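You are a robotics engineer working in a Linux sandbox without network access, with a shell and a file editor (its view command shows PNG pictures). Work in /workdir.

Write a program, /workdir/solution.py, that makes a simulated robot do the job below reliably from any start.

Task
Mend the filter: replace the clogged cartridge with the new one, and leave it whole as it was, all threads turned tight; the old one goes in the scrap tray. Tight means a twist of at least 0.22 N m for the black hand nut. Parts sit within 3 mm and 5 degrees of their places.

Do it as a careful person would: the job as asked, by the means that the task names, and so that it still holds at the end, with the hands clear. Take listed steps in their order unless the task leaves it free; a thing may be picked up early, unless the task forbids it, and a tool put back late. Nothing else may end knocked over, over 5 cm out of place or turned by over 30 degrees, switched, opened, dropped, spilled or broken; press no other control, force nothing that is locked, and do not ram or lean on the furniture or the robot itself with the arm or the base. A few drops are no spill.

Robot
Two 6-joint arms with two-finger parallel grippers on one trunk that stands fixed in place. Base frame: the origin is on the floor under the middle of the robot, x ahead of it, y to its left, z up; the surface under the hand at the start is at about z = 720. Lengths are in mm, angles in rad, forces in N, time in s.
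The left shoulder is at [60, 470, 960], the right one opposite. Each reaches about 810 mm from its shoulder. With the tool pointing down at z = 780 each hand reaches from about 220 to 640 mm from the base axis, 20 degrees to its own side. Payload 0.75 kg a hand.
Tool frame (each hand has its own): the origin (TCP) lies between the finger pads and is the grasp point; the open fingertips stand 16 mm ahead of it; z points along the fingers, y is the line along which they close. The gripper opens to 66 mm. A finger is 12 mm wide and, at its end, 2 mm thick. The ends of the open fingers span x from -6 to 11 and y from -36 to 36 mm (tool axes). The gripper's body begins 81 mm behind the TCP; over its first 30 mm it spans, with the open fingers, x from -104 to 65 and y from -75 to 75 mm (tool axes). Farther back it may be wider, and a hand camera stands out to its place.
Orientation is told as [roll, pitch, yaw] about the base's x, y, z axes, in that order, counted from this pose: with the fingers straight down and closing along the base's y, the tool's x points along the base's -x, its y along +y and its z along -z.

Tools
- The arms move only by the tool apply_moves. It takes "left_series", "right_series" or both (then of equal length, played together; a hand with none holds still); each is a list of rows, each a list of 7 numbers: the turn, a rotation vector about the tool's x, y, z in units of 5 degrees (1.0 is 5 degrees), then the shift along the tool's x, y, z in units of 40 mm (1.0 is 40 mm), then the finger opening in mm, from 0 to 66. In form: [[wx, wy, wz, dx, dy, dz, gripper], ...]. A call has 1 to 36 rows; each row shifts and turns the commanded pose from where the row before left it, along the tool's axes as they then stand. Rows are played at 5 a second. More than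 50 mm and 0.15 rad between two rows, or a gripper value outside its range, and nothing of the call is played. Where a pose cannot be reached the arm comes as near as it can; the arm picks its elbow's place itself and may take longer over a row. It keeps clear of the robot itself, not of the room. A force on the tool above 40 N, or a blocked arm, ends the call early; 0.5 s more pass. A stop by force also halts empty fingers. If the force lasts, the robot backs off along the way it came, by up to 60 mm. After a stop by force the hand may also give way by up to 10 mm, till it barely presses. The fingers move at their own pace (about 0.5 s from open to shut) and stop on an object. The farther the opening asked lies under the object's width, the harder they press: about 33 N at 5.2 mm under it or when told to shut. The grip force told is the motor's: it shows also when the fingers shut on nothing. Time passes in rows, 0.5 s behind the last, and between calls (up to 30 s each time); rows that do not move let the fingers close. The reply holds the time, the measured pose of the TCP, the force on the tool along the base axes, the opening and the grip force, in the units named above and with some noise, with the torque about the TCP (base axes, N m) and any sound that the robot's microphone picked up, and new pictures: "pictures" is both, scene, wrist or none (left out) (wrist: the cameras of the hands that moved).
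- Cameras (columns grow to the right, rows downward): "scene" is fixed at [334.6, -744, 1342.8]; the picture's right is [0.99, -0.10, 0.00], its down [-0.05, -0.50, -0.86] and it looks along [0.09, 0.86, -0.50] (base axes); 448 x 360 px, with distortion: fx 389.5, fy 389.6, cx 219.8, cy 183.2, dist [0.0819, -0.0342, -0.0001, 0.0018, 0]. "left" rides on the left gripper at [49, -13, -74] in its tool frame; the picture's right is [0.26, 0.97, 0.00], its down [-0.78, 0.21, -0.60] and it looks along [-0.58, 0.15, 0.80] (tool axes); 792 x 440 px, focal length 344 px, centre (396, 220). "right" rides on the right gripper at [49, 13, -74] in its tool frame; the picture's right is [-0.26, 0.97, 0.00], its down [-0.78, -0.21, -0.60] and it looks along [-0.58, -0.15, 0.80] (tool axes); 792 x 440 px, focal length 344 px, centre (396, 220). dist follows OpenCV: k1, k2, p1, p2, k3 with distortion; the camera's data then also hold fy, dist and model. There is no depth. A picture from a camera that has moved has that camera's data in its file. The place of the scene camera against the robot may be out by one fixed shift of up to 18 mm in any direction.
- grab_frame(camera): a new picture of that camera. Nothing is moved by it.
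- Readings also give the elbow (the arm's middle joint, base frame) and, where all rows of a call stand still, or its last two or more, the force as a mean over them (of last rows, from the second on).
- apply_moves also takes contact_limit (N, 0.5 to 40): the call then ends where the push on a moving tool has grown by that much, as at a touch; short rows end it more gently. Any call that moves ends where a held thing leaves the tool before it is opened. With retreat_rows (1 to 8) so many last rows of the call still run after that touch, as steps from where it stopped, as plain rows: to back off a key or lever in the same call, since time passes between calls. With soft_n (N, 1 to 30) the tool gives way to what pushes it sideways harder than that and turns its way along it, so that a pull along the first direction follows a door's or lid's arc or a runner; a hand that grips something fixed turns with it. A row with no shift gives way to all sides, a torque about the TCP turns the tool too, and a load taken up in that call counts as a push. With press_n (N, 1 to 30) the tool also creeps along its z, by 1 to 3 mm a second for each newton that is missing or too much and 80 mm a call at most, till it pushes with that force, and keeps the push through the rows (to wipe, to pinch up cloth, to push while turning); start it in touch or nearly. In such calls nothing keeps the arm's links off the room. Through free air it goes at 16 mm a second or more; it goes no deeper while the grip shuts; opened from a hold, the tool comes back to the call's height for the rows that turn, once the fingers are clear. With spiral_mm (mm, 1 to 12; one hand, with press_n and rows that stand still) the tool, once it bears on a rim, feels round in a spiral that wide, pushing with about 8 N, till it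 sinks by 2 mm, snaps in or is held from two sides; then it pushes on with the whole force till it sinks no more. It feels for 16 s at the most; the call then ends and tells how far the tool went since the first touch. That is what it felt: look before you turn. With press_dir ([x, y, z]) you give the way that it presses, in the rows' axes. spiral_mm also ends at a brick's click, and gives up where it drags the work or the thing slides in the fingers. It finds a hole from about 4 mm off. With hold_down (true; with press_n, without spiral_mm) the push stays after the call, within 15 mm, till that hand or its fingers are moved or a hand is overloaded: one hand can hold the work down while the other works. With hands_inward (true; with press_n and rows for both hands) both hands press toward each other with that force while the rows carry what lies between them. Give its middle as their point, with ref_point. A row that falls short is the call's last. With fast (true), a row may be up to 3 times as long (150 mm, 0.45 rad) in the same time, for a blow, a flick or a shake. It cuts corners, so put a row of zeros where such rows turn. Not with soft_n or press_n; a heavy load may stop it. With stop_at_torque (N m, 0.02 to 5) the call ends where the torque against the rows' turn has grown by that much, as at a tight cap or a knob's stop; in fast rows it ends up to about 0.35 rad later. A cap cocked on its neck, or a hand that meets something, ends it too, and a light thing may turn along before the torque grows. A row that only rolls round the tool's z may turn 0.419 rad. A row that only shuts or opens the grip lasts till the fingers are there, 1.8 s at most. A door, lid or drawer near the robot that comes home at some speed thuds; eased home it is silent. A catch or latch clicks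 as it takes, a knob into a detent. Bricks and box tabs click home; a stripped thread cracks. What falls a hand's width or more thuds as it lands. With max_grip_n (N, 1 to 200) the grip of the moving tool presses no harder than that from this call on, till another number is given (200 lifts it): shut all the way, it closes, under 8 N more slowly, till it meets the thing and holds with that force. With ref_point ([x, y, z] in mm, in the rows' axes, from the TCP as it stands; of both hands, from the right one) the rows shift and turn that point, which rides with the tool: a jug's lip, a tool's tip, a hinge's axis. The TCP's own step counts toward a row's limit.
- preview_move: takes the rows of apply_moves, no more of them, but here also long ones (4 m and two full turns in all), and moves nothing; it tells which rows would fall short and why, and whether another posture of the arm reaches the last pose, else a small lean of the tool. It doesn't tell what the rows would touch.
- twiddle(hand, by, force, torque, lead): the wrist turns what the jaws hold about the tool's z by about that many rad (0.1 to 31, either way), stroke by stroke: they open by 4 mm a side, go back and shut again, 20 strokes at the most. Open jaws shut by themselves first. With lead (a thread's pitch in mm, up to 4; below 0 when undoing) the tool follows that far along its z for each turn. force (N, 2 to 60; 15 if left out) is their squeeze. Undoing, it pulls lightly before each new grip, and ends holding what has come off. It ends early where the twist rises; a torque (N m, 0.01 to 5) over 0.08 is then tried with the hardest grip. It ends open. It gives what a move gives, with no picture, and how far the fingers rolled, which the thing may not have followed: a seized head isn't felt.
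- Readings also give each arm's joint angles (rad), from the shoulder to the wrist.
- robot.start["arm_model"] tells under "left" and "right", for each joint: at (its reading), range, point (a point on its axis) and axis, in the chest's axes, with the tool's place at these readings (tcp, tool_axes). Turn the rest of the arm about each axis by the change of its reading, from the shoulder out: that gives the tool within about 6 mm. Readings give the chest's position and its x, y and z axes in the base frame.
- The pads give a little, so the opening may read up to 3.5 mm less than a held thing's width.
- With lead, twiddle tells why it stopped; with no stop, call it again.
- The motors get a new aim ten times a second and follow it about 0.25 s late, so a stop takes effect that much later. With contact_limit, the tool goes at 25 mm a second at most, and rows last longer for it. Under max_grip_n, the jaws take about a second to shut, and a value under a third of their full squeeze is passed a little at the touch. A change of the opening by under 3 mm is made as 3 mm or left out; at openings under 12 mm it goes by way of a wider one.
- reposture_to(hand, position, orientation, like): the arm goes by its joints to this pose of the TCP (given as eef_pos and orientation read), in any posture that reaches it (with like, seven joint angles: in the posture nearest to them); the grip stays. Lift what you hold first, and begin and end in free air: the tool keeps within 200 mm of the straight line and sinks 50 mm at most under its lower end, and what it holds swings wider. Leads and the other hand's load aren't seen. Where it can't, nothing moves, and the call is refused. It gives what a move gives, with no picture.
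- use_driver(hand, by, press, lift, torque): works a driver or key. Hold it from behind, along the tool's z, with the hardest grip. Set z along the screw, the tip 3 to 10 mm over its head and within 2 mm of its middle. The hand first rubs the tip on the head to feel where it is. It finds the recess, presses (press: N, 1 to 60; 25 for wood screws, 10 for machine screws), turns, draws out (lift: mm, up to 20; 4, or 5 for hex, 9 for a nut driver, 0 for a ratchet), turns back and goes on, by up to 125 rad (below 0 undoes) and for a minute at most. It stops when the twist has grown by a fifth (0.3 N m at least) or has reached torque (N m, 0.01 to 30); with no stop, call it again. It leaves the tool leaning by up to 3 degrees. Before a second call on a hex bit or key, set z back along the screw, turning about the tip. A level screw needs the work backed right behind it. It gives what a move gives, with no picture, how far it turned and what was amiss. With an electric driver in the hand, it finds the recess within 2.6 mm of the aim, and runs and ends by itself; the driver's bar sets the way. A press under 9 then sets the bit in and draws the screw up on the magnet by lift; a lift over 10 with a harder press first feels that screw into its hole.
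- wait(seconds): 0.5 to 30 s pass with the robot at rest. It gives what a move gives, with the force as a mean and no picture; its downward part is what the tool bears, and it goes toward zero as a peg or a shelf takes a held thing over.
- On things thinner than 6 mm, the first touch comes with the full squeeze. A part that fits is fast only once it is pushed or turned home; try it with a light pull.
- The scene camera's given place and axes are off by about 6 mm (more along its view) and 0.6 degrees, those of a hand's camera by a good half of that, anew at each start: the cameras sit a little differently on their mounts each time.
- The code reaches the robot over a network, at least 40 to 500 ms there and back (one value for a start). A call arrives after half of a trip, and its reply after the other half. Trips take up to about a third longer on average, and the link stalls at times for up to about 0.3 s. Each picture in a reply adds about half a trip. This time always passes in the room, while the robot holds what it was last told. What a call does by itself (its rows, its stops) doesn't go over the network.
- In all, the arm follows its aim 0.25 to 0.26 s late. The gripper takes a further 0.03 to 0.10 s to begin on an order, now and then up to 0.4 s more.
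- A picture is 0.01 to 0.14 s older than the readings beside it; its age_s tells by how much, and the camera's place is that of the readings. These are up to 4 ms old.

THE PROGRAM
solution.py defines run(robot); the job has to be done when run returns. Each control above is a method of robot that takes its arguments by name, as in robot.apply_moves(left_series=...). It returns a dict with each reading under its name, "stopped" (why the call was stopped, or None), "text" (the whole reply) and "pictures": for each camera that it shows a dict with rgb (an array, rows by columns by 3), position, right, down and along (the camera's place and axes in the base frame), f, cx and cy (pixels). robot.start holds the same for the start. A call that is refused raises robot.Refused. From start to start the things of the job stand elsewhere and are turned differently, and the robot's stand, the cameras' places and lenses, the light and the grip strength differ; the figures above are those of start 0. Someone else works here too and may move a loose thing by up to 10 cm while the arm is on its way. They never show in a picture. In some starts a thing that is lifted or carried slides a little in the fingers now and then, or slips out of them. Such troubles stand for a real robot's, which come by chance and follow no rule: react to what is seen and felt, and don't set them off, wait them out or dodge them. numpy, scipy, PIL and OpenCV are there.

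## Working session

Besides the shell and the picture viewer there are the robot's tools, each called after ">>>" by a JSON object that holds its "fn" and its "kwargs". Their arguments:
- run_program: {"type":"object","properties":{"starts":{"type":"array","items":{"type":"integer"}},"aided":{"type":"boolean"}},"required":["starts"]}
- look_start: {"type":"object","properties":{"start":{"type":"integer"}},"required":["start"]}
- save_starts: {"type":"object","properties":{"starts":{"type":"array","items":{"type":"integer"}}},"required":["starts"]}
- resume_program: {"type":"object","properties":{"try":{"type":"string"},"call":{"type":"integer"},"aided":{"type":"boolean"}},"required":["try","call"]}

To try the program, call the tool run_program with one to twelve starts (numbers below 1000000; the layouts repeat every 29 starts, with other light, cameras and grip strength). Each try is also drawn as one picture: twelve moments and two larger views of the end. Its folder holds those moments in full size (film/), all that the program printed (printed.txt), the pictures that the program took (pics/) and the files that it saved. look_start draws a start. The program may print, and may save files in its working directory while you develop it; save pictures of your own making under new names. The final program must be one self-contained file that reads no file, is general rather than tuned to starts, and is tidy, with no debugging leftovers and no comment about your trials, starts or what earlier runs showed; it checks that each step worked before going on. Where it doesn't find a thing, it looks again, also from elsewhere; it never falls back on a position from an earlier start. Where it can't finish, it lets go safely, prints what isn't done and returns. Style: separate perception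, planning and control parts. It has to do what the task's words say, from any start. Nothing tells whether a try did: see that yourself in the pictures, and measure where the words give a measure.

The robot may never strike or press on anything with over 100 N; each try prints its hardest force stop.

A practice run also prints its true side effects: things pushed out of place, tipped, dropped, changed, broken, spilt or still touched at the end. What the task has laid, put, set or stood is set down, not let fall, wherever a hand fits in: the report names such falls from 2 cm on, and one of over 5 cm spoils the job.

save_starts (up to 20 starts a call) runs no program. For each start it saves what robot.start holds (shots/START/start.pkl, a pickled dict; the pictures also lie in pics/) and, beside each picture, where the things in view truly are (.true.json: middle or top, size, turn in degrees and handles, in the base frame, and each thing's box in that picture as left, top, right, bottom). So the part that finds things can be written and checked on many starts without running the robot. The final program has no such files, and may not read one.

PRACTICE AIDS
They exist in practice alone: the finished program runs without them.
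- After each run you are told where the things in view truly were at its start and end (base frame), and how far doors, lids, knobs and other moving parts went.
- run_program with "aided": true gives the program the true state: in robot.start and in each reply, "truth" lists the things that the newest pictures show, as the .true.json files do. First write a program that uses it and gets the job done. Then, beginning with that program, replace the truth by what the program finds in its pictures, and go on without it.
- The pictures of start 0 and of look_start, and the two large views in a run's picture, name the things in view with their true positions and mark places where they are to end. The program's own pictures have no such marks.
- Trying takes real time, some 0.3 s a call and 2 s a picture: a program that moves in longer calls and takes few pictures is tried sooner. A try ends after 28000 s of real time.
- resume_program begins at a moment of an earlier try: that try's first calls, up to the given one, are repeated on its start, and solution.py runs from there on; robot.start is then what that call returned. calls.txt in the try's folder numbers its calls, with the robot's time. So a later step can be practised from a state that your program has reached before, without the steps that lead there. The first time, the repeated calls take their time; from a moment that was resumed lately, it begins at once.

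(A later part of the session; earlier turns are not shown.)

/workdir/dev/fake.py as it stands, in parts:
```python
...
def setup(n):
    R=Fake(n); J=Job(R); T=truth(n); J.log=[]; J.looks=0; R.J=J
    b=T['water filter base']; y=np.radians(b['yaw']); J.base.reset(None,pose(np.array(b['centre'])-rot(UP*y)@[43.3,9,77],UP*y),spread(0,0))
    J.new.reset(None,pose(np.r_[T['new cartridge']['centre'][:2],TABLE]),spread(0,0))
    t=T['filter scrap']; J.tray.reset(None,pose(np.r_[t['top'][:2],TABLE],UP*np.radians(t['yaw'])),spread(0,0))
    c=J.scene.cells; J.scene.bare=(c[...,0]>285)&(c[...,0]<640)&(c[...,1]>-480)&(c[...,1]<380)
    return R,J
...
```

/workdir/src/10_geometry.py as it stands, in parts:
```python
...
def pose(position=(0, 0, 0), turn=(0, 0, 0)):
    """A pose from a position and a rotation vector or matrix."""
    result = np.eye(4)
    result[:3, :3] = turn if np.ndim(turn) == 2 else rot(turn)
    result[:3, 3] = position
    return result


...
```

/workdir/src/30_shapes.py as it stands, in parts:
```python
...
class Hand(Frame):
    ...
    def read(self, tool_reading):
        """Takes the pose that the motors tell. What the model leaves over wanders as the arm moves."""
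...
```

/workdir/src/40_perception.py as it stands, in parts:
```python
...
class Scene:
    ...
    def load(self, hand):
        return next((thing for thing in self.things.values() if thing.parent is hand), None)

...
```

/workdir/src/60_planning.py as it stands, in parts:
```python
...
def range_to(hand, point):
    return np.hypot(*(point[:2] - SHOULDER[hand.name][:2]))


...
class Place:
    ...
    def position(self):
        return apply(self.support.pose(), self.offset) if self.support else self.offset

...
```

```bash
cd /workdir && cat src/20_estimation.py src/30_shapes.py
```

```text
# ======================================================================================
# Estimation: one Kalman filter over the arms' errors and the things' poses
# ======================================================================================

def spread(shift, turn):
    """Six standard deviations; either half may be given as one number or as three."""
    return np.r_[np.broadcast_to(shift, 3), np.broadcast_to(turn, 3)].astype(float)


class Belief:
    """The covariance of the errors of all frames, six numbers for each."""

    def __init__(self):
        self.frames = []
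        self.covariance = np.zeros((0, 0))

    def add(self, frame, sigma):
        self.frames.append(frame)
        self.covariance = block_diag(self.covariance, np.diag(sigma ** 2))
        return slice(len(self.covariance) - 6, len(self.covariance))

    def save(self):
        return self.covariance.copy(), [(frame.parent, frame.local) for frame in self.frames]

    def restore(self, saved):
        self.covariance = saved[0].copy()
        for frame, (parent, local) in zip(self.frames, saved[1]):
            frame.parent, frame.local = parent, local

    def update(self, measure, stages):
        """Iterated update; returns by how many standard deviations the frames had to move.

        measure(stage) gives the Jacobian of what was measured, its information matrix and its pull.
        """
        total = np.zeros(len(self.covariance))
        for stage in stages:
            jacobian, information, pull = measure(stage)
            cross = self.covariance @ jacobian.T
            weight = np.linalg.inv(np.eye(len(pull)) + information @ jacobian @ cross)
            force = weight @ (pull + information @ jacobian @ total)
            step, total = cross @ force - total, cross @ force
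            for frame in self.frames:
                frame.correct(step[frame.index])
        self.covariance -= cross @ weight @ information @ cross.T
        self.covariance = (self.covariance + self.covariance.T) / 2
        return np.sqrt(max(force @ jacobian @ total, 0.0))


class Frame:
    """A pose against a parent frame (None: the room), known up to a small motion in its own axes."""

    def __init__(self, belief, parent, local, sigma):
        self.belief, self.parent, self.local = belief, parent, local
        self.index = belief.add(self, sigma)

    def pose(self):
        return self.parent.pose() @ self.local if self.parent else self.local

    def position(self):
        return self.pose()[:3, 3]

    def motions(self):
        return adjoint(self.pose())

    def jacobian(self):
        result = self.parent.jacobian() if self.parent else np.zeros((6, len(self.belief.covariance)))
        result[:, self.index] += self.motions()
        return result

    def correct(self, step):
        self.local = self.local @ pose(step[:3], step[3:])

    def loosen(self, sigma):
        self.belief.covariance[self.index, self.index] += np.diag(sigma ** 2)

    def reset(self, parent, local, sigma):
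        self.parent, self.local = parent, local
        self.belief.covariance[self.index] = self.belief.covariance[:, self.index] = 0
        self.loosen(sigma)


class Linkage(Frame):
    """The end of an arm: its joints are read with fixed offsets, which are what is estimated."""

    def __init__(self, belief, shoulder, sigma):
        super().__init__(belief, shoulder, np.zeros(6), sigma)
        self.reading = np.zeros(6)

    def pose(self):
        return self.parent.pose() @ forward(self.reading + self.local)[0]

    def motions(self):
        return adjoint(self.parent.pose()) @ forward(self.reading + self.local)[1]

    def correct(self, step):
        self.local = self.local + step

    def reading_for(self, tool):
        return backward(inverse(self.parent.pose()) @ tool) - self.local


# ======================================================================================
# Perception, part 1: the shapes and colours of the things
# ======================================================================================

# Mean and spread of ln(blue/green), ln(red/green) and ln(green), each less that of the table top.
COLOURS = {
    "wood": ((0.00, 0.00, -0.05), (0.08, 0.05, 0.35)),
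    "pale": ((0.40, -0.11, 0.25), (0.14, 0.08, 0.28)),
    "dark": ((0.50, -0.14, -1.15), (0.14, 0.09, 0.45)),
    "blue": ((0.97, -0.59, -0.70), (0.16, 0.14, 0.50)),
    "red": ((0.40, 0.93, -1.10), (0.22, 0.22, 0.50)),
    "brown": ((0.15, 0.22, -0.50), (0.12, 0.09, 0.40)),
}
SIDES = np.array([[np.cos(a), np.sin(a), 0] for a in np.arange(16) * np.pi / 8] + [UP, -UP])


def rings(*profile, lobes=0.0):
    """Corners of a round piece from (radius, height) pairs; lobes makes it six-sided."""
    angle = np.arange(48) * np.pi / 24
    scale = 1 - lobes * np.cos(3 * angle) ** 2
    return np.vstack([np.c_[r * scale * np.cos(angle), r * scale * np.sin(angle), 0 * angle + z] for r, z in profile])


def block(x_range, y_range, corner, *profile):
    """Corners of a box with round upright edges, from (inset, height) pairs."""
    angle = (np.linspace(0, 1, 8) + np.arange(4)[:, None]).ravel() * np.pi / 2
    x = np.where(np.repeat([1, 0, 0, 1], 8), x_range[1] - corner, x_range[0] + corner)
    y = np.where(np.repeat([1, 1, 0, 0], 8), y_range[1] - corner, y_range[0] + corner)
    return np.vstack([np.c_[x + (corner - inset) * np.cos(angle), y + (corner - inset) * np.sin(angle), 0 * angle + z]
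                      for inset, z in profile])


class Part:
    """A convex piece of a thing. One without a colour is not looked for, but it hides and obstructs."""

    def __init__(self, points, colour=None):
        self.points, self.colour = points, colour
        self.extent = (points @ SIDES.T).max(0)
        self.skin = points[::max(1, len(points) // 32)]

    def distances(self, points):
        """How far points in the thing's frame lie outside each bounding plane."""
        return points @ SIDES.T - self.extent

    def hides(self, eye, points, margin):
        near, far = self.distances(eye) - margin, self.distances(points) - margin
        crossing = near / np.where(near == far, 1e-9, near - far)
        enters = np.where(near > 0, np.where(far > 0, np.inf, crossing), 0).max(1)
        leaves = np.where((near <= 0) & (far > 0), crossing, 1).min(1)
        return enters <= leaves


def cartridge_parts(colour):
    return [Part(rings((21.6, 0), (21.85, 0.3), (21.85, 5.4)), "dark"), Part(rings((21.5, 5.4), (21.5, 94.6)), colour),
            Part(rings((21.85, 94.6), (21.85, 99.7), (21.6, 100)), "dark")]


# Every thing has its origin in the middle of its underside; the base has it under the rod.
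SHAPES = {
    "base": [Part(block((-55, 95.4), (-50, 50), 18.7, (2.5, 0), (0, 2.3), (0, 23), (2.9, 26)), "pale"),
             Part(rings((4, 26), (4, 154))),
             Part(block((62, 78), (-8, 8), 7, (0, 26), (0, 104))),
             Part(block((66, 142), (-6, 6), 5, (0, 68), (0, 104))),
             Part(block((14, 26), (50, 68), 1, (0, 7), (0, 19)))],
    "housing": [Part(rings((29.3, 0.6), (29.3, 6.9)), "blue"), Part(rings((28.5, 8), (28.5, 109))),
                Part(rings((29.8, 110), (29.8, 116.1), (27.9, 118)), "blue")],
    "nut": [Part(rings((10.1, 0), (10.1, 13.4)), "dark"),
            Part(rings((18.7, 13.4), (18.7, 24.5), (16.7, 26), lobes=0.19), "dark")],
    "old cartridge": cartridge_parts("brown"),
    "new cartridge": cartridge_parts("pale"),
    "tray": [Part(block((-75, 75), (-69.7, 69.7), 11.5, (2.4, 0), (0, 32.3), (1.2, 33.5)), "red")],
}

# Glossy sides can mirror the table and vanish against it; the rims of these top faces show then.
TOP_FACES = {
    "base": Part(block((-55, 95.4), (-50, 50), 18.7, (0.3, 24.2)), "pale"),
    "housing": Part(rings((29.6, 116.6)), "blue"),
    "nut": Part(rings((18.6, 24.5), lobes=0.19), "dark"),
}

# How high above the table each part's underside lies in the whole filter.
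SEATS = {"old cartridge": 34.0, "new cartridge": 34.0, "housing": 26.0, "nut": 144.0}
# What the fingers read in a grip; the base is gripped by the housing that is screwed onto it.
WIDTH = {"nut": 35.5, "housing": 58.6, "base": 58.6, "old cartridge": 43.2, "new cartridge": 43.2}
ROD_TOP, TRAY_FLOOR, THREAD_PITCH, THREAD_LENGTH = 154.0, 4.0, 1.25, 7.2

# The hand, in the tool frame. A finger's points are given outwards from the face of its pad.
FINGER_TIP = np.array([[15.2, 15.7, -18], [8.7, 0.2, 15.6], [-1.2, -0.2, 14.56], [-15.7, 3.85, -24.9]])
FINGER_ROOT = np.array([[20, 34, -42], [20, 75, -55], [-27, 6, -55], [-20, 75, -62]])
GRIPPER_BODY = Part(block((-104, 65), (-75, 75), 20, (0, -200), (0, -81)))
CAMERA_BODY = Part(block((35, 80), (-36, 36), 5, (0, -105), (0, -62)))
CAMERA_MOUNT = {
    "left": pose([48.5, -12.8, -74.5], Rotation.from_matrix(
        [[0.2559, -0.7759, -0.5766], [0.9667, 0.2053, 0.1528], [0, -0.5965, 0.8026]]).as_matrix()),
    "right": pose([48.6, 12.7, -73.7], Rotation.from_matrix(
        [[-0.2559, -0.7759, -0.5766], [0.9667, -0.2053, -0.1528], [0, -0.5965, 0.8026]]).as_matrix()),
}


def finger_points(points, gap, side):
    return (points + [0, gap / 2, 0]) * [1, side, 1]


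def hand_parts(gap):
    sections = [[(-7, 12, 0, 8, 0), (-2, 9, 0, 2, 16)], [(-16, 16, 0, 19, -25), (-7, 12, 0, 8, 0)],
                [(-25, 22, 0, 42, -81), (-16, 16, 0, 19, -25)]]
    fingers = [np.array([[x, y, z] for x0, x1, y0, y1, z in section for x in (x0, x1) for y in (y0, y1)])
               for section in sections]
    return [GRIPPER_BODY, CAMERA_BODY] + [Part(finger_points(f, gap, side)) for f in fingers for side in (1, -1)]


class Thing(Frame):
    """A rigid thing of the job. It is unknown until it has been found."""

    def __init__(self, belief, name):
        super().__init__(belief, None, pose(), spread(0, 0))
        self.name, self.parts, self.known = name, SHAPES[name], False
        corners = np.vstack([part.points for part in self.parts])
        self.height, self.radius = corners[:, 2].max(), np.hypot(*corners[:, :2].T).max()

    def outline(self, view):
        """For each coloured part: points on its outline (base frame), their outward normals, and the part."""
        frame, face = self.pose(), TOP_FACES.get(self.name)
        for part in self.parts + ([face] if face else []):
            corners = apply(frame, part.points)
            pixels, depth = view.project(corners)
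            if part.colour and depth.min() > 15:
                if part is not face:
                    corners = corners[cv2.convexHull(pixels.astype(np.float32), returnPoints=False).ravel()]
                yield *view.trace(np.vstack([corners, corners[0]])), part


class Hand(Frame):
    """The tool frame, with the arm's chain of frames behind it and the camera's on it."""

    def __init__(self, belief, side):
        shoulder = Frame(belief, None, pose(SHOULDER[side]), spread(4, (0.015, 0.015, 0.001)))
        self.linkage = Linkage(belief, shoulder, np.array([0.02, 0.02, 0.02, 0.05, 0.035, 0.05]))
        super().__init__(belief, self.linkage, pose(), spread(0, 0))
        self.mount = Frame(belief, self, CAMERA_MOUNT[side], spread(3, 0.005))
        self.camera = Frame(belief, self.mount, pose(), spread(0, 0))
        self.name, self.gap = side, 66.0

    @property
    def parts(self):
        return hand_parts(self.gap)

    def read(self, tool_reading):
        """Takes the pose that the motors tell. What the model leaves over wanders as the arm moves."""
        reading = backward(pose(-SHOULDER[self.name]) @ tool_reading)
        kept = np.exp(-np.linalg.norm(reading - self.linkage.reading) / 0.7)
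        self.linkage.reading = reading
        self.local = blend(pose(), self.local, kept)
        self.belief.covariance[self.index] *= kept
        self.belief.covariance[:, self.index] *= kept
        self.loosen(spread(0.5, 0.0015) * np.sqrt(1 - kept ** 2))

    def reading_for(self, tool):
        return self.linkage.reading_for(tool @ inverse(self.local))

    def outline(self, view):
        for side in (1, -1):
            corners = finger_points(FINGER_TIP, self.gap, side)
            yield *view.trace(apply(self.pose(), corners)), Part(corners, "shade")
```

```bash
cd /workdir && cat src/40_perception.py
```

```text
# ======================================================================================
# Perception, part 2: fitting outlines to pictures
# ======================================================================================

def sample(image, pixels):
    pixels = pixels.astype(np.float32)
    return cv2.remap(image, pixels[..., 0], pixels[..., 1], cv2.INTER_LINEAR, borderMode=cv2.BORDER_REPLICATE)


class View:
    """A picture of a hand's camera, with a likelihood map for each colour."""

    def __init__(self, picture, hand, wood):
        self.hand, self.focal = hand, picture["f"]
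        self.centre = np.array([picture["cx"], picture["cy"]]) - 0.5
        self.image = cv2.GaussianBlur(picture["rgb"].astype(np.float32), (0, 0), 0.7)
        red, green, blue = np.moveaxis(np.log(self.image + 6), 2, 0)
        tints = np.dstack([blue - green, red - green, green])
        woody = (np.abs(tints[..., 0] + 0.57) < 0.17) & (np.abs(tints[..., 1] - 0.2) < 0.13) & (green > 4.2)
        self.wood = np.median(tints[woody], axis=0) if woody.mean() > 0.08 else wood
        scores = np.array([-0.5 * (((tints - np.float32(self.wood + mean)) / np.float32(sigma)) ** 2).sum(2)
                           for mean, sigma in COLOURS.values()])
        scores = np.exp(scores - scores.max(0))
        self.maps = dict(zip(COLOURS, scores / scores.sum(0)))
        self.maps["shade"] = np.clip(1.4 * (self.wood[2] - green) + 0.2, 0, 1).astype(np.float32)
        self.aim()
        self.mask_fingers()

    def aim(self):
        self.camera = self.hand.camera.pose()

    def project(self, points):
        local = apply(inverse(self.camera), points)
        return local[..., :2] / np.maximum(local[..., 2:], 1) * self.focal + self.centre, local[..., 2]

    def mask_fingers(self):
        covered = np.zeros(self.image.shape[:2], np.uint8)
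        for side in (1, -1):
            corners = finger_points(np.vstack([FINGER_TIP, FINGER_ROOT]), self.hand.gap, side)
            pixels = self.project(apply(self.hand.pose(), corners))[0]
            cv2.fillConvexPoly(covered, cv2.convexHull(np.int32(np.clip(pixels, -5000, 5000))), 1)
        self.clear = cv2.dilate(covered, np.ones((11, 11), np.uint8)) == 0

    def shows(self, pixels, past_fingers=True):
        """Which pixels lie in the picture and are not covered by the hand's own fingers."""
        size = np.array(self.clear.shape[::-1])
        inside = ((pixels > 4) & (pixels < size - 5)).all(-1)
        column, row = np.moveaxis(np.clip(pixels, 0, size - 1).astype(int), -1, 0)
        return inside & self.clear[row, column] if past_fingers else inside

    def trace(self, corners):
        """Points along a chain of corners, a few pixels apart, and the normals in the picture."""
        pixels = self.project(corners)[0]
        steps = np.diff(pixels, axis=0)
        lengths = np.linalg.norm(steps, axis=1) + 1e-9
        ends = np.cumsum(lengths)
        along = np.arange(1, ends[-1], max(3.5, ends[-1] / 300))
        k = np.searchsorted(ends, along)
        share = 1 - (ends[k] - along) / lengths[k]
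        normals = steps[k, ::-1] * [1, -1] / lengths[k, None]
        normals *= np.sign(((pixels[k] - pixels.mean(0)) * normals).sum(1))[:, None]
        return corners[k] + (corners[k + 1] - corners[k]) * share[:, None], normals

    def profiles(self, image, pixels, normals, offsets):
        line = pixels[:, None] + normals[:, None] * offsets[:, None]
        tangents = (normals[:, ::-1] * [-1, 1])[:, None]
        return sum(sample(image, line + tangents * aside) for aside in (-1.3, 0, 1.3)) / 3

    def edges(self, pixels, normals, colour, reach):
        """How far along each normal the colour ends, and how well that shows (0 to 1).

        Glare can take the colour off a surface, so close to the expected place any sharp step counts in part.
        """
        if reach > 3:
            offsets = np.arange(-reach - 2.0, reach + 2.1)
            values = self.profiles(self.maps[colour], pixels, normals, offsets)
            slopes, offsets = values[:, :-4] - values[:, 4:], offsets[2:-2]
            found = slopes.max(1) > 0.3
        else:
            offsets = np.arange(-reach - 2.0, reach + 2.1, 0.5)
            values = self.profiles(self.image, pixels, normals, offsets)
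            contrast = values[:, offsets < -1.5].mean(1) - values[:, offsets > 1.5].mean(1)
            values = (values * contrast[:, None]).sum(2)
            slopes, offsets = values[:, :-2] - values[:, 2:], offsets[1:-1]
            sides = self.profiles(self.maps[colour], pixels, normals, np.array([-5.0, -3, 3, 5]))
            strength = (contrast ** 2).sum(1)
            coloured = sides[:, :2].max(1) - sides[:, 2:].min(1) > 0.35
            found = np.maximum(coloured & (strength > 12 ** 2), 0.6 * ((strength > 25 ** 2) & (slopes.max(1) > 0.25 * strength)))
        weighted = slopes * np.exp(-0.5 * (offsets / reach) ** 2)
        best = np.clip(weighted.argmax(1), 1, len(offsets) - 2)
        before, peak, after = (slopes[np.arange(len(best)), best + k] for k in (-1, 0, 1))
        fraction = np.clip((before - after) / (2 * np.minimum(before - 2 * peak + after, -1e-6)), -1, 1)
        distances = offsets[best] + fraction * (offsets[1] - offsets[0])
        return distances, found * (np.abs(distances) < reach)


class Fit:
    """Moves the estimate so that the outlines of some things lie on the edges in a view."""

    REACHES = (20, 14, 10, 7, 5, 4, 3, 2, 2)

    def __init__(self, view, things, others):
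        self.view, self.things, self.others = view, things, others
        self.count, self.support, self.surprise = 0, 0.0, 0.0

    def arcs(self):
        """The visible stretches of outline: (thing, part, points, pixels, normals)."""
        view, result = self.view, []
        view.aim()
        solids = [(other, inverse(other.pose()), other.parts) for other in self.others if other is not view.hand]
        for thing in self.things:
            for points, normals, part in thing.outline(view):
                pixels = view.project(points)[0]
                seen = view.shows(pixels, past_fingers=thing is not view.hand)
                for other, frame, solid in solids if thing is not view.hand else []:
                    eye, local = apply(frame, view.camera[:3, 3]), apply(frame, points)
                    for piece in solid:
                        if piece is not part and seen.any():
                            seen[seen] = ~piece.hides(eye, local[seen], -0.7 if other in self.things else 1.5)
                if seen.sum() > 2:
                    result.append((thing, part, points[seen], pixels[seen], normals[seen]))
        return result

    def gradients(self, points, normals):
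        """How each point's distance along its normal changes with a small motion of the thing."""
        local = apply(inverse(self.view.camera), points)
        slope = np.c_[normals, -(normals * local[:, :2]).sum(1) / local[:, 2]] * self.view.focal / local[:, 2:]
        slope = slope @ self.view.camera[:3, :3].T
        return np.c_[slope, np.cross(points, slope)]

    def jacobian(self, thing):
        return thing.jacobian() - self.view.hand.camera.jacobian()

    def uncertainty(self, arcs):
        """Three standard deviations of the outline's place, in pixels."""
        worst = 0.0
        for thing, _, points, _, normals in arcs:
            rows = self.gradients(points[::3], normals[::3]) @ self.jacobian(thing)
            worst = max(worst, ((rows @ thing.belief.covariance) * rows).sum(1).max())
        return 3 * np.sqrt(worst)

    def contrast(self):
        """How well the outlines, as they lie now, part their colours from the surroundings."""
        offsets = np.array([-10.0, -6, -2, 2, 6, 10])
        steps = [self.view.profiles(self.view.maps[part.colour], pixels, normals, offsets) @ -np.sign(offsets)
                 for _, part, _, pixels, normals in self.arcs()]
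        return sum(map(np.sum, steps)) / np.sqrt(1 + sum(map(len, steps)))

    def best_shift(self, arcs, reach):
        steps = np.arange(-reach, reach + 1.0, 2)
        shifts = np.dstack(np.meshgrid(steps, steps)).reshape(-1, 1, 2)
        score = 0
        for _, part, _, pixels, normals in arcs:
            image = self.view.maps[part.colour]
            contrast = sample(image, pixels - 3 * normals + shifts) - sample(image, pixels + 3 * normals + shifts)
            score = score + contrast.sum(1) / np.sqrt(len(pixels))
        return shifts[np.argmax(score * (1 - 0.2 * (shifts ** 2).sum((1, 2)) / reach ** 2)), 0]

    def measure(self, stage):
        reach, shift = stage
        size = 6 * len(self.things)
        information, pull, hits = np.zeros((size, size)), np.zeros(size), []
        for thing, part, points, pixels, normals in self.arcs():
            if shift is None:
                distances, found = self.view.edges(pixels, normals, part.colour, reach)
                scale = max(0.6, reach / 4)
                weights = found ** 2 / (1 + (distances / (2 * scale if reach > 3 else scale)) ** 2) / (2 * scale) ** 2
                hit = found * (np.abs(distances) < 1.2)
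                hits.append(hit[hit > 0] if part in TOP_FACES.values() else hit)  # a rim need not show
            else:
                distances, weights = normals @ shift, np.full(len(points), 0.01)
            rows = self.gradients(points, normals)
            common = rows.T @ weights / (weights.sum() + 1 / 0.35 ** 2)  # blur widens a whole outline alike
            own = slice(6 * self.things.index(thing), 6 * self.things.index(thing) + 6)
            information[own, own] += rows.T @ (rows * weights[:, None]) - np.outer(common, rows.T @ weights)
            pull[own] += rows.T @ (weights * distances) - common * (weights @ distances)
        self.count = sum(map(len, hits))
        self.support = sum(map(np.sum, hits)) / max(self.count, 1)
        return np.vstack([self.jacobian(thing) for thing in self.things]), information, pull

    def run(self, least_support=0.5, reach=None):
        """True if the things show where they are believed to be; None if too little of them can show."""
        belief, hand = self.view.hand.belief, self.view.hand
        saved = belief.save()
        hand.camera.reset(hand.mount, pose(), spread(0.15, 0.0012))
        arcs = self.arcs()
        if sum(len(arc[2]) for arc in arcs) < 20:
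            return None
        reach = reach or np.clip(self.uncertainty(arcs), 4, 50)
        stages = [(r, None) for r in self.REACHES if r <= reach]
        if reach > 8:
            stages = [(reach, self.best_shift(arcs, reach))] + stages
        self.surprise = belief.update(self.measure, stages)
        if self.count >= 20 and self.support >= least_support and self.surprise < 6:
            return True
        belief.restore(saved)
        self.view.aim()
        return False


def stances(thing):
    """The turns in which a thing may stand on the table."""
    count, span = {"base": (24, 2 * np.pi), "tray": (10, np.pi), "nut": (3, np.pi / 3)}.get(thing.name, (1, 0))
    return [pose(UP * TABLE, UP * span * k / count) for k in range(count)]


def flipped(thing, former):
    """The plate's outline is the same after half a turn; one that has been moved has not been turned so far."""
    return thing.name == "base" and former[:3, 3].any() and former[:3, 0] @ thing.pose()[:3, 0] < 0


def colour_patches(group):
    """Points, in the first thing's frame, at which a colour should show: in the parts, and round the foot."""
    root, patches = group[0], []
    for thing in group:
        for part in thing.parts:
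            if part.colour:
                middle, picked = part.points.mean(0), part.points[np.arange(16) * 37 % len(part.points)]
                inner = middle + (picked - middle) * np.tile([[0.6], [0.85]], (8, 1))
                patches.append((apply(inverse(root.pose()) @ thing.pose(), inner), part.colour))
    foot = np.vstack([part.points for part in root.parts if part.colour])
    apron = (foot[(foot @ SIDES[:16].T).argmax(0)] + 12 * SIDES[:16]) * [1, 1, 0]
    return patches + [(apron, "wood")]


def candidates(view, group, near, radius, count=4):
    """The poses on the table at which the picture best has the colours of a thing and what it carries."""
    steps = np.arange(-radius, radius + 1, 7.0)
    grid = np.stack(np.meshgrid(near[0] + steps, near[1] + steps, [0.0]), -1).reshape(-1, 3)
    grid = grid[(grid[:, 0] > 200) & view.shows(view.project(grid + UP * (TABLE + 20))[0])]
    patches, turns = colour_patches(group), stances(group[0])
    scores = np.zeros((len(turns), len(grid)))
    for score, turn in zip(scores, turns):
        alive = np.arange(len(grid))
        for points, colour in patches:
            if len(alive):
                pixels = view.project(grid[alive, None] + apply(turn, points))[0]
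                seen = view.shows(pixels)
                match = (sample(view.maps[colour], pixels) * seen).sum(1) / np.maximum(seen.sum(1), 1)
                score[alive] += seen.mean(1) * np.log((0.1 + match) / 0.4)
                alive = alive[score[alive] > -1.0]
    result = []
    while len(result) < count and scores.size and scores.max() > 0.6:
        turn, place = np.unravel_index(scores.argmax(), scores.shape)
        result.append(pose(grid[place]) @ turns[turn])
        scores[:, np.linalg.norm(grid - grid[place], axis=1) < 25] = 0
    return result


class Scene:
    """What is known of the things and the hands, kept up to date from pictures."""

    ON_TABLE = np.array([1.0, 1.0, 0.0, 0.0, 0.0, 1.0])

    def __init__(self):
        self.belief = Belief()
        self.hands = {side: Hand(self.belief, side) for side in HANDS}
        self.things = {name: Thing(self.belief, name) for name in SHAPES}
        self.wood = {side: np.array([-0.54, 0.2, 4.95]) for side in HANDS}
        self.cells = np.stack(np.meshgrid(np.arange(180, 760, 10.0), np.arange(-560, 480, 10.0), [TABLE]), -1)[:, :, 0]
        self.bare = np.zeros(self.cells.shape[:2], bool)
        base = self.things["base"]
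        for name, height in SEATS.items():
            if name != "new cartridge":
                self.things[name].reset(base, pose(UP * height), spread((0.5, 0.5, 0.2), (0.002, 0.002, 0.05)))

    def solids(self):
        return [thing for thing in self.things.values() if thing.known] + list(self.hands.values())

    def group(self, thing):
        """A thing together with what it carries."""
        return [thing] + [other for other in self.things.values() if other.parent is thing]

    def root(self, thing):
        """What a thing stands on or in; the thing itself if that is the table."""
        return thing.parent if isinstance(thing.parent, Thing) else thing

    def load(self, hand):
        return next((thing for thing in self.things.values() if thing.parent is hand), None)

    def forget(self, thing):
        """Keeps of a thing's place only that it is likely to be on the table nearby."""
        thing.reset(None, pose(np.r_[thing.position()[:2], TABLE], righted(thing.pose())), spread(0, 0))
        for member in self.group(thing):
            member.known = False

    def view(self, side, picture):
        hand = self.hands[side]
        axes = Rotation.from_matrix(np.array([picture["right"], picture["down"], picture["along"]]).T)
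        hand.read(pose(picture["position"], axes.as_matrix()) @ inverse(CAMERA_MOUNT[side]))
        hand.camera.reset(hand.mount, pose(), spread(0, 0))
        view = View(picture, hand, self.wood[side])
        self.wood[side] = view.wood
        return view

    def fit_fingers(self, view):
        """How the camera sits on its hand, by the open fingers' outline: (support, belief); nothing is changed.

        A lit pad has an inner edge that looks much like the outline, so the fit is begun from many sides.
        """
        saved = self.belief.save()
        best = (0.0, saved)
        for shift in product((-5, 0, 5), repeat=3):
            view.hand.mount.correct(np.r_[shift, 0, 0, 0])
            fit = Fit(view, [view.hand], [])
            if fit.run(reach=10) and fit.support > best[0]:
                best = (fit.support, self.belief.save())
            self.belief.restore(saved)
        return best

    def best_turn(self, view, thing):
        """A thing's pose, turned about its own axis to where its outline best follows its colour."""
        start, scores = thing.local, []
        turned = [start @ pose(turn=UP * angle) for angle in np.arange(36) * np.pi / 18]
        for thing.local in turned:
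            scores.append(Fit(view, [thing], self.solids()).contrast())
        thing.local = start
        return turned[np.argmax(scores)]

    def search(self, view, thing, near=(500, -50), radius=520):
        """Looks for a thing that stands somewhere on the table."""
        group, saved, former = self.group(thing), self.belief.save(), thing.pose()
        known, best = thing.known, (0.0, saved)
        for member in group:
            member.known = True
        for guess in candidates(view, group, near, radius):
            for _ in range(2):
                thing.reset(None, guess, self.ON_TABLE * spread(40, 0.3))
                fit = Fit(view, group, self.solids())
                found, score = fit.run(least_support=0.3, reach=20), fit.support ** 2 * np.sqrt(fit.count)
                if found and fit.support >= 0.6 and score > best[0] and not flipped(thing, former):
                    best = (score, self.belief.save())
                guess = self.best_turn(view, thing) if found and thing.name == "base" else None
                self.belief.restore(saved)
                view.aim()
                if guess is None:
                    break
        self.belief.restore(best[1])
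        view.aim()
        for member in group:
            member.known = known or best[0] > 0
        return bool(best[0] > 0)

    def check(self, view, thing):
        """Fits a thing where it is believed to be or, if it fits better there, to where it has slid, spun or gone."""
        group, before = self.group(thing), self.belief.save()
        fit = Fit(view, group, self.solids())
        found = fit.run(least_support=0.4)
        if found is None or found and fit.support > 0.7:
            return found
        after = self.belief.save()
        for spun in (False, True) if thing.name == "base" and fit.count > 120 else (False,):
            self.belief.restore(before)
            thing.local = self.best_turn(view, thing) if spun else thing.local
            thing.loosen(spread(5, 0.08) if thing.parent else self.ON_TABLE * spread(10, 0.1))
            if Fit(view, group, self.solids()).run(least_support=max(0.6, found * fit.support + 0.12)):
                return True
        self.belief.restore(after)
        view.aim()
        return found or (thing.parent is None and fit.support < 0.3 and self.search(view, thing, thing.position(), 130))

    def observe(self, view):
        """Checks every known thing against a view. Returns those that showed."""
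        seen = []
        for thing in self.things.values():
            if thing.known and not isinstance(thing.parent, Thing) and self.check(view, thing):
                seen += self.group(thing)
        if seen:
            pixels = view.project(self.cells)[0]
            self.bare |= view.shows(pixels) & (sample(view.maps["wood"], pixels) > 0.7)
        return seen
```

```bash
cd /workdir && cat dev/mk.sh dev/full.py && cat dev/snap.py && cat dev/fake.py && ls shots | head -60 | tr '\n' ' ' && ls shots/5 shots/5/pics && python3 -c "
import json;print(json.dumps(json.load(open('shots/5/pics/000_scene.true.json')))[:1500])"
```

```text
#!/bin/bash
cd /workdir; cat src/*.py dev/devlog.py dev/devfit.py "$@" > solution.py; python3 -c "import solution" && date
traced(Handling,'approach','lift','take','carry','line_up','mount','set_down','let_go','park','height_over','shift_filter')
traced(Threading,'undo','break_loose','start_thread','run_down','tighten','do_up')
traced(Job,'recover','give_up')
traced(Arm,'lower','haul')
_tw=Arm.twist
def _twist(s):
    r=_tw(s)
    if abs(r)>.12: state(s,'twist %.2f'%r)
    return r
Arm.twist=_twist
_st=Arm.settle
def _settle(s,tool,*a,**k):
    n=len(s.rig.robot.log); r=_st(s,tool,*a,**k); n=len(s.rig.robot.log)-n
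    SET.append(n)
    if not r: print('   settle failed',n,s.error(tool))
    return r
Arm.settle=_settle; SET=[]
def run(robot):
    import io, contextlib
    robot=Logged(robot); out=io.StringIO()
    try:
        with contextlib.redirect_stdout(out):
            J=Job(robot)
            if 'SNAP' in globals(): restore(J,SNAP); resumed(J)
            else: J.mend()
        print('settles',np.bincount(SET),'calls',len(robot.log),'t',J.rig.reply['clock'])
    except Exception: traceback.print_exc()
    finally:
        robot.save(); open('trace.txt','w').write(out.getvalue())
        print(*[l[:110] if l[0]!='#' and l[0]!=' ' else ' '.join(l.split()[:3])[:18] for l in out.getvalue().split('\n') if l[:3] in('Tro','Not','The') or 'approach False' in l or ' twist ' in l or 'height_over' in l and '<' in l],sep=' | '); print('AT',[t.split()[0] for t in TROUBLES])
TROUBLES=[]
_rec=Job.recover
def _recover(s,t):
    TROUBLES.append('#%d %s'%(len(s.rig.robot.log)-1,str(t)[:60])); return _rec(s,t)
Job.recover=_recover
# usage: snap.py RUN INDEX  -> dev/snapdata.py holding the state at that look
exec(open('/workdir/dev/core.py').read())
import base64,zlib
L=load(sys.argv[1]); i=int(sys.argv[2]); st=[n['state'] for n in L[i][2]['notes'] if 'state' in n][-1]
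if 'arms' not in st:
    cmd={}
    for nm,kw,d in L[:i+1]:
        if nm=='reposture_to': cmd[kw['hand']]=pose(kw['position'],Rotation.from_euler('xyz',kw['orientation']).as_matrix()@FINGERS_DOWN)
        if nm=='apply_moves':
            for h in HANDS:
                for r in kw.get(h+'_series',[]): cmd[h]=cmd[h]@pose(np.array(r[3:6])*40,np.array(r[:3])*np.radians(5))
    st['arms']=[dict(command=cmd[h],command_known=True,opening=float(round(g))) for h,g in zip(HANDS,st['gaps'])]
    bare=False
    for j in range(8,30):
        if L[j][2].get('notes'):
            S,v=at(L,j); px=v.project(S.cells)[0]; bare=bare|(v.shows(px)&(sample(v.maps['wood'],px)>.7))
    st['bare']=bare; st['wood']=S.wood
def plain(x):
    if isinstance(x,np.ndarray): return ('nd',x.tolist(),str(x.dtype))
    if isinstance(x,np.generic): return x.item()
    if isinstance(x,dict): return {k:plain(v) for k,v in x.items()}
    if isinstance(x,(list,tuple)): return [plain(v) for v in x]
    return x
open('/workdir/dev/snapdata.py','w').write('''import base64,zlib
def unplain(x):
    if isinstance(x,tuple): return np.array(x[1],x[2])
    if isinstance(x,dict): return {k:unplain(v) for k,v in x.items()}
    if isinstance(x,list): return [unplain(v) for v in x]
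    return x
SNAP=unplain(pickle.loads(zlib.decompress(base64.b64decode(%r))))
'''%base64.b64encode(zlib.compress(pickle.dumps(plain(st),2))))
cv2.imwrite('/workdir/dev/bare.png',cv2.resize(st['bare'].astype(np.uint8)*255,None,fx=5,fy=5,interpolation=0))
exec(open('/workdir/dev/core.py').read())
import traceback
def truth(n):
    T={}
    for f in glob.glob(f'/workdir/shots/{n}/pics/*.true.json'):
        for t in json.load(open(f))['things']: T[t['name']]=t
    return T
class Fake:
    class Refused(Exception): pass
    def __init__(s,n):
        s.start=pickle.load(open(f'/workdir/shots/{n}/start.pkl','rb')); s.T={h:reading(s.start,h) for h in HANDS}; s.gap=dict(left=66,right=66); s.n=0; s.rows=0; s.trace=[]
    def reply(s):
        s.n+=1; d=dict(stopped=None)
        for h in HANDS:
            d[h+'_eef_pos']=s.T[h][:3,3]; d[h+'_orientation']=Rotation.from_matrix(s.T[h][:3,:3]@FINGERS_DOWN).as_euler('xyz'); d[h+'_finger_gap']=s.gap[h]; d[h+'_joint angles']=[0]*7; d[h+'_wrist_torque']=np.array([0,0,getattr(s,'tw',0.)])
        return d
    def reposture_to(s,**k): return s.reply()
    def apply_moves(s,**k):
        for h in HANDS:
            for r in k.get(h+'_series',[]):
                s.T[h]=s.T[h]@pose(np.array(r[3:6])*40,np.array(r[:3])*np.radians(5)); s.rows+=1; s.trace.append((h,s.T[h]))
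                if r[6]>0: s.gap[h]=r[6]
        rl=sum(r[2] for h in HANDS for r in k.get(h+'_series',[]))*np.radians(5); s.tw=1. if 0.05<rl<0.21 else 0.
        d=s.reply()
        if k.get('stop_at_torque')==0.12 and s.J.nut_height()<1.5: d['stopped']='torque'
        return d
Arm.commanded=lambda s,j,lead=0,push=0: pose(SHOULDER[s.side])@forward(j)[0]
Arm.learn=lambda *a:None
def lower(s,tool,step=4.5):
    h=-12 if step==4.5 else 0
    ld=s.rig.scene.load(s.hand)
    if ld is None: h=-15
    elif apply(tool@ld.local,[0,0,0])[2]<TABLE: h=-20
    s.move(raised(tool,-h)); return h<0
Arm.lower=lower
def grip(s,arm,thing):
    s.rig.robot.gap[arm.side]=WIDTH[thing.name]; arm.fingers(0)
    if not (thing is s.nut and thing.parent and s.log and s.log[-1].startswith('nut')): s.log.append('%s %s%.2f'%(thing.name[:3],arm.side[0],lean(arm.hand.pose())))
Handling.grip=grip
_lg=Handling.let_go
def lg(s,arm,thing):
    s.log.append('->%s'%('(%d,%d)'%tuple(thing.position()[:2]) if not thing.parent else thing.parent.name)); _lg(s,arm,thing)
Handling.let_go=lg
def look(s,arm,seek=()):
    for t in s.scene.things.values(): t.known=True
    s.looks+=1; return list(s.scene.things.values())
Looking.look=look
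_la=Looking.look_at
def la(s,arm,*a,**k):
    r=_la(s,arm,*a,**k)
    if not r: s.log.append('NOVIEW-'+arm.side[0])
    return r
Looking.look_at=la
_sl=Planner.shifting
def sl(s,shifts):
    r=_sl(s,shifts); print('   slide',r and (r[0].name,round(lean(r[1]),2),r[0].reading_for(r[1]).round(2).tolist(),r[2])); return r
Planner.shifting=sl
Looking.calibrate=lambda s:[(a.synchronise(),a.move(REST[a.side])) for a in s.arms.values()]
def setup(n):
    R=Fake(n); J=Job(R); T=truth(n); J.log=[]; J.looks=0; R.J=J
    b=T['water filter base']; y=np.radians(b['yaw']); J.base.reset(None,pose(np.array(b['centre'])-rot(UP*y)@[43.3,9,77],UP*y),spread(0,0))
    J.new.reset(None,pose(np.r_[T['new cartridge']['centre'][:2],TABLE]),spread(0,0))
    t=T['filter scrap']; J.tray.reset(None,pose(np.r_[t['top'][:2],TABLE],UP*np.radians(t['yaw'])),spread(0,0))
    c=J.scene.cells; J.scene.bare=(c[...,0]>285)&(c[...,0]<640)&(c[...,1]>-480)&(c[...,1]<380)
    return R,J
if __name__=='__main__':
  for n in map(int,sys.argv[1:]):
    try:
        R,J=setup(n); t0=time.time(); J.mend(); print(n,' '.join(J.log),'| calls',R.n,'rows',R.rows,'looks',J.looks,'cpu %.0f'%(time.time()-t0),flush=True)
    except Exception: print(n,J.log); traceback.print_exc()
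0 1 10 1003 11 116 12 12345 123456 13 14 15 16 17 18 19 2 20 20002 2017 21 22 23 234567 24 25 26 27 28 29 3 31337 3456 345678 4 44444 5 5001 55001 58 6 7 777001 7777 8 87 9 9012 999999 shots/5:
pics
start.pkl

shots/5/pics:
000_left.json
000_left.png
000_left.true.json
000_right.json
000_right.png
000_right.true.json
000_scene.json
000_scene.png
000_scene.true.json
{"time_s": 0.0, "things": [{"name": "water filter base", "centre": [511.0, 73.0, 797.0], "size": [195.0, 118.0, 154.0], "yaw": -122.0, "tilt": 0, "foot_top_z": [720.0, 874.0], "box": [218, 204, 276, 266]}, {"name": "new cartridge", "centre": [413.0, -91.0, 770.0], "size": [44.0, 44.0, 100.0], "yaw": -1.0, "tilt": 0, "foot_top_z": [720.0, 820.0], "box": [204, 286, 226, 329]}, {"name": "clear filter housing", "centre": [526.0, 114.0, 805.0], "size": [60.0, 60.0, 118.0], "yaw": -122.0, "tilt": 0, "foot_top_z": [746.0, 864.0], "box": [238, 185, 268, 234]}, {"name": "black hand nut", "centre": [526.0, 114.0, 877.0], "size": [37.0, 37.0, 26.0], "yaw": -122.0, "tilt": 0, "foot_top_z": [864.0, 890.0], "box": [246, 179, 263, 196]}, {"name": "clogged cartridge", "centre": [526.0, 114.0, 804.0], "size": [44.0, 44.0, 100.0], "yaw": -122.0, "tilt": 0, "foot_top_z": [754.0, 854.0], "box": [242, 202, 263, 229]}, {"name": "filter scrap", "top": [610.0, 290.0, 724.0], "size": [144.0, 134.0], "yaw": -87.0}, {"name": "scrap tray", "centre": [610.0, 290.0, 737.0], "size": [150.0, 140.0, 35.0], "yaw": -87.0, "tilt": 0, "foot_top_z": [720.0, 755.0], "box": [238, 143, 303, 195]}]}
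```

```bash
cd /workdir && export OMP_NUM_THREADS=1 && cat > dev/y7.py <<'E'
exec(open('/workdir/dev/fake.py').read().split("if __name__")[0])
for n in range(29):
    R,J=setup(n); p=J.base.position(); r=[range_to(h,p) for h in J.scene.hands.values()]
    print(n,p[:2].round(),'yaw %d'%np.degrees(np.arctan2(J.base.pose()[1,0],J.base.pose()[0,0])),np.round(r),'FAR' if min(r)>566 else '')
E
python3 dev/y7.py; cat dev/core.py | head -40
```

```text
0 [ 485. -135.] yaw -76 [739. 541.] 
1 [448. -48.] yaw -117 [647. 573.] FAR
2 [415.  91.] yaw -76 [519. 664.] 
3 [376. -30.] yaw -86 [592. 541.] 
4 [432.  65.] yaw -98 [550. 652.] 
5 [526. 114.] yaw -122 [586. 748.] FAR
6 [447.  59.] yaw -78 [564. 656.] 
7 [405.  50.] yaw -113 [543. 624.] 
8 [ 396. -171.] yaw -59 [724. 449.] 
9 [419. -93.] yaw -73 [668. 520.] 
10 [389.  81.] yaw -68 [510. 642.] 
11 [420.  26.] yaw -76 [572. 613.] FAR
12 [ 456. -232.] yaw -122 [806. 463.] 
13 [ 370. -190.] yaw -134 [729. 418.] 
14 [ 345. -210.] yaw -116 [737. 386.] 
15 [532. 106.] yaw -136 [596. 744.] FAR
16 [383.  17.] yaw -134 [556. 584.] 
17 [ 412. -142.] yaw -116 [706. 481.] 
18 [447.  49.] yaw -110 [572. 647.] FAR
19 [377. -48.] yaw -77 [607. 528.] 
20 [370.   6.] yaw -113 [558. 568.] 
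21 [424.  53.] yaw -126 [553. 638.] 
22 [454.  41.] yaw -61 [583. 645.] FAR
23 [341.  17.] yaw -84 [533. 562.] 
24 [365.  39.] yaw -67 [528. 594.] 
25 [392. -69.] yaw -107 [633. 521.] 
26 [ 518. -232.] yaw -70 [838. 516.] 
27 [ 453. -113.] yaw -98 [703. 531.] 
28 [348.   6.] yaw -77 [546. 557.] 
import glob,pickle,sys,json,time
for _f in sorted(glob.glob('/workdir/src/*.py')): exec(compile(open(_f).read(),_f,'exec'))
np.set_printoptions(precision=1, suppress=True, linewidth=200)
def load(run):
    L=pickle.load(open(glob.glob(f'/workdir/runs/{run}*/log.pkl')[0],'rb'))
    return L
def rgb(p): return dict(p,rgb=cv2.imdecode(p['png'],1)[...,::-1].copy()) if 'png' in p else p
def reading(d,h): return pose(d[h+'_eef_pos'],Rotation.from_euler('xyz',d[h+'_orientation']).as_matrix()@FINGERS_DOWN)
def draw(S,view,things=None,s=1,gain=1.2,label=''):
    im=cv2.resize(np.clip(view.image[...,::-1]*gain,0,255).astype(np.uint8),None,fx=s,fy=s,interpolation=cv2.INTER_CUBIC)
    m=cv2.resize(view.clear.astype(np.uint8),None,fx=s,fy=s)==0; im[m]=im[m]*0.7+np.array([40,0,40])
    things=things or [t for t in S.things.values() if t.known]+[view.hand]
    for t,c,P,px,n in Fit(view,things,S.solids()).arcs():
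        d,ok=view.edges(px,n,c.colour,2); ok=ok*(np.abs(d)<1.2)
        for p,o in zip(px,ok): cv2.circle(im,tuple(np.int32(((p+.5)*s-.5)*16)),14,(0,255,0) if o>.9 else (255,200,0) if o else (0,0,255),-1,16,4)
    im=im[::-1,::-1].copy(); cv2.putText(im,label,(3,14),0,.5,(0,255,255),1); return im
def sheet(ims,cols=2,f='/workdir/dev/m.png',sc=1):
    ims=[cv2.resize(i,None,fx=sc,fy=sc,interpolation=cv2.INTER_AREA) for i in ims]
    H=max(i.shape[0] for i in ims);W=max(i.shape[1] for i in ims)
    ims=[np.pad(i,((0,H-i.shape[0]),(0,W-i.shape[1]),(0,0))) for i in ims]
    while len(ims)%cols: ims.append(ims[0]*0)
    cv2.imwrite(f,np.vstack([np.hstack(ims[i:i+cols]) for i in range(0,len(ims),cols)]))
def yaw(T): return np.degrees(np.arctan2(T[1,0],T[0,0]))
def at(L,i):
    """Scene and view at log entry i (a look)."""
    d=L[i][2]; st=[n['state'] for n in L[i][2].get('notes',[]) if 'state' in n]
    j=i
    while not st: j-=1; st=[n['state'] for n in L[j][2].get('notes',[]) if 'state' in n]
    st=st[-1]; S=Scene(); F=S.belief.frames; S.belief.covariance=st['cov'].astype(float)
    for f,(p,l) in zip(F,st['frames']): f.parent=None if p is None else F[p]; f.local=l
    for t,k in zip(S.things.values(),st['known']): t.known=k
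    for h,r,g in zip(S.hands.values(),st['readings'],st['gaps']): h.linkage.reading=r; h.gap=g
    (c,p),=d['pictures'].items()
    if j!=i: return S,S.view(c,rgb(p))
    return S,View(rgb(p),S.hands[c],S.wood[c])
def zoom(S,v,X,half,size=400,over=True,gain=1.6):
    c,z=v.project(np.array(X,float)); w=int(half*v.focal/z); s=size/2/w
    M=np.array([[s,0,size/2-c[0]*s],[0,s,size/2-c[1]*s]]); im=cv2.warpAffine(np.clip(v.image[...,::-1]*gain,0,255).astype(np.uint8),M,(size,size),flags=cv2.INTER_CUBIC)
    if over:
        for t,col,P,px,n in Fit(v,[t for t in S.things.values() if t.known],S.solids()).arcs():
```

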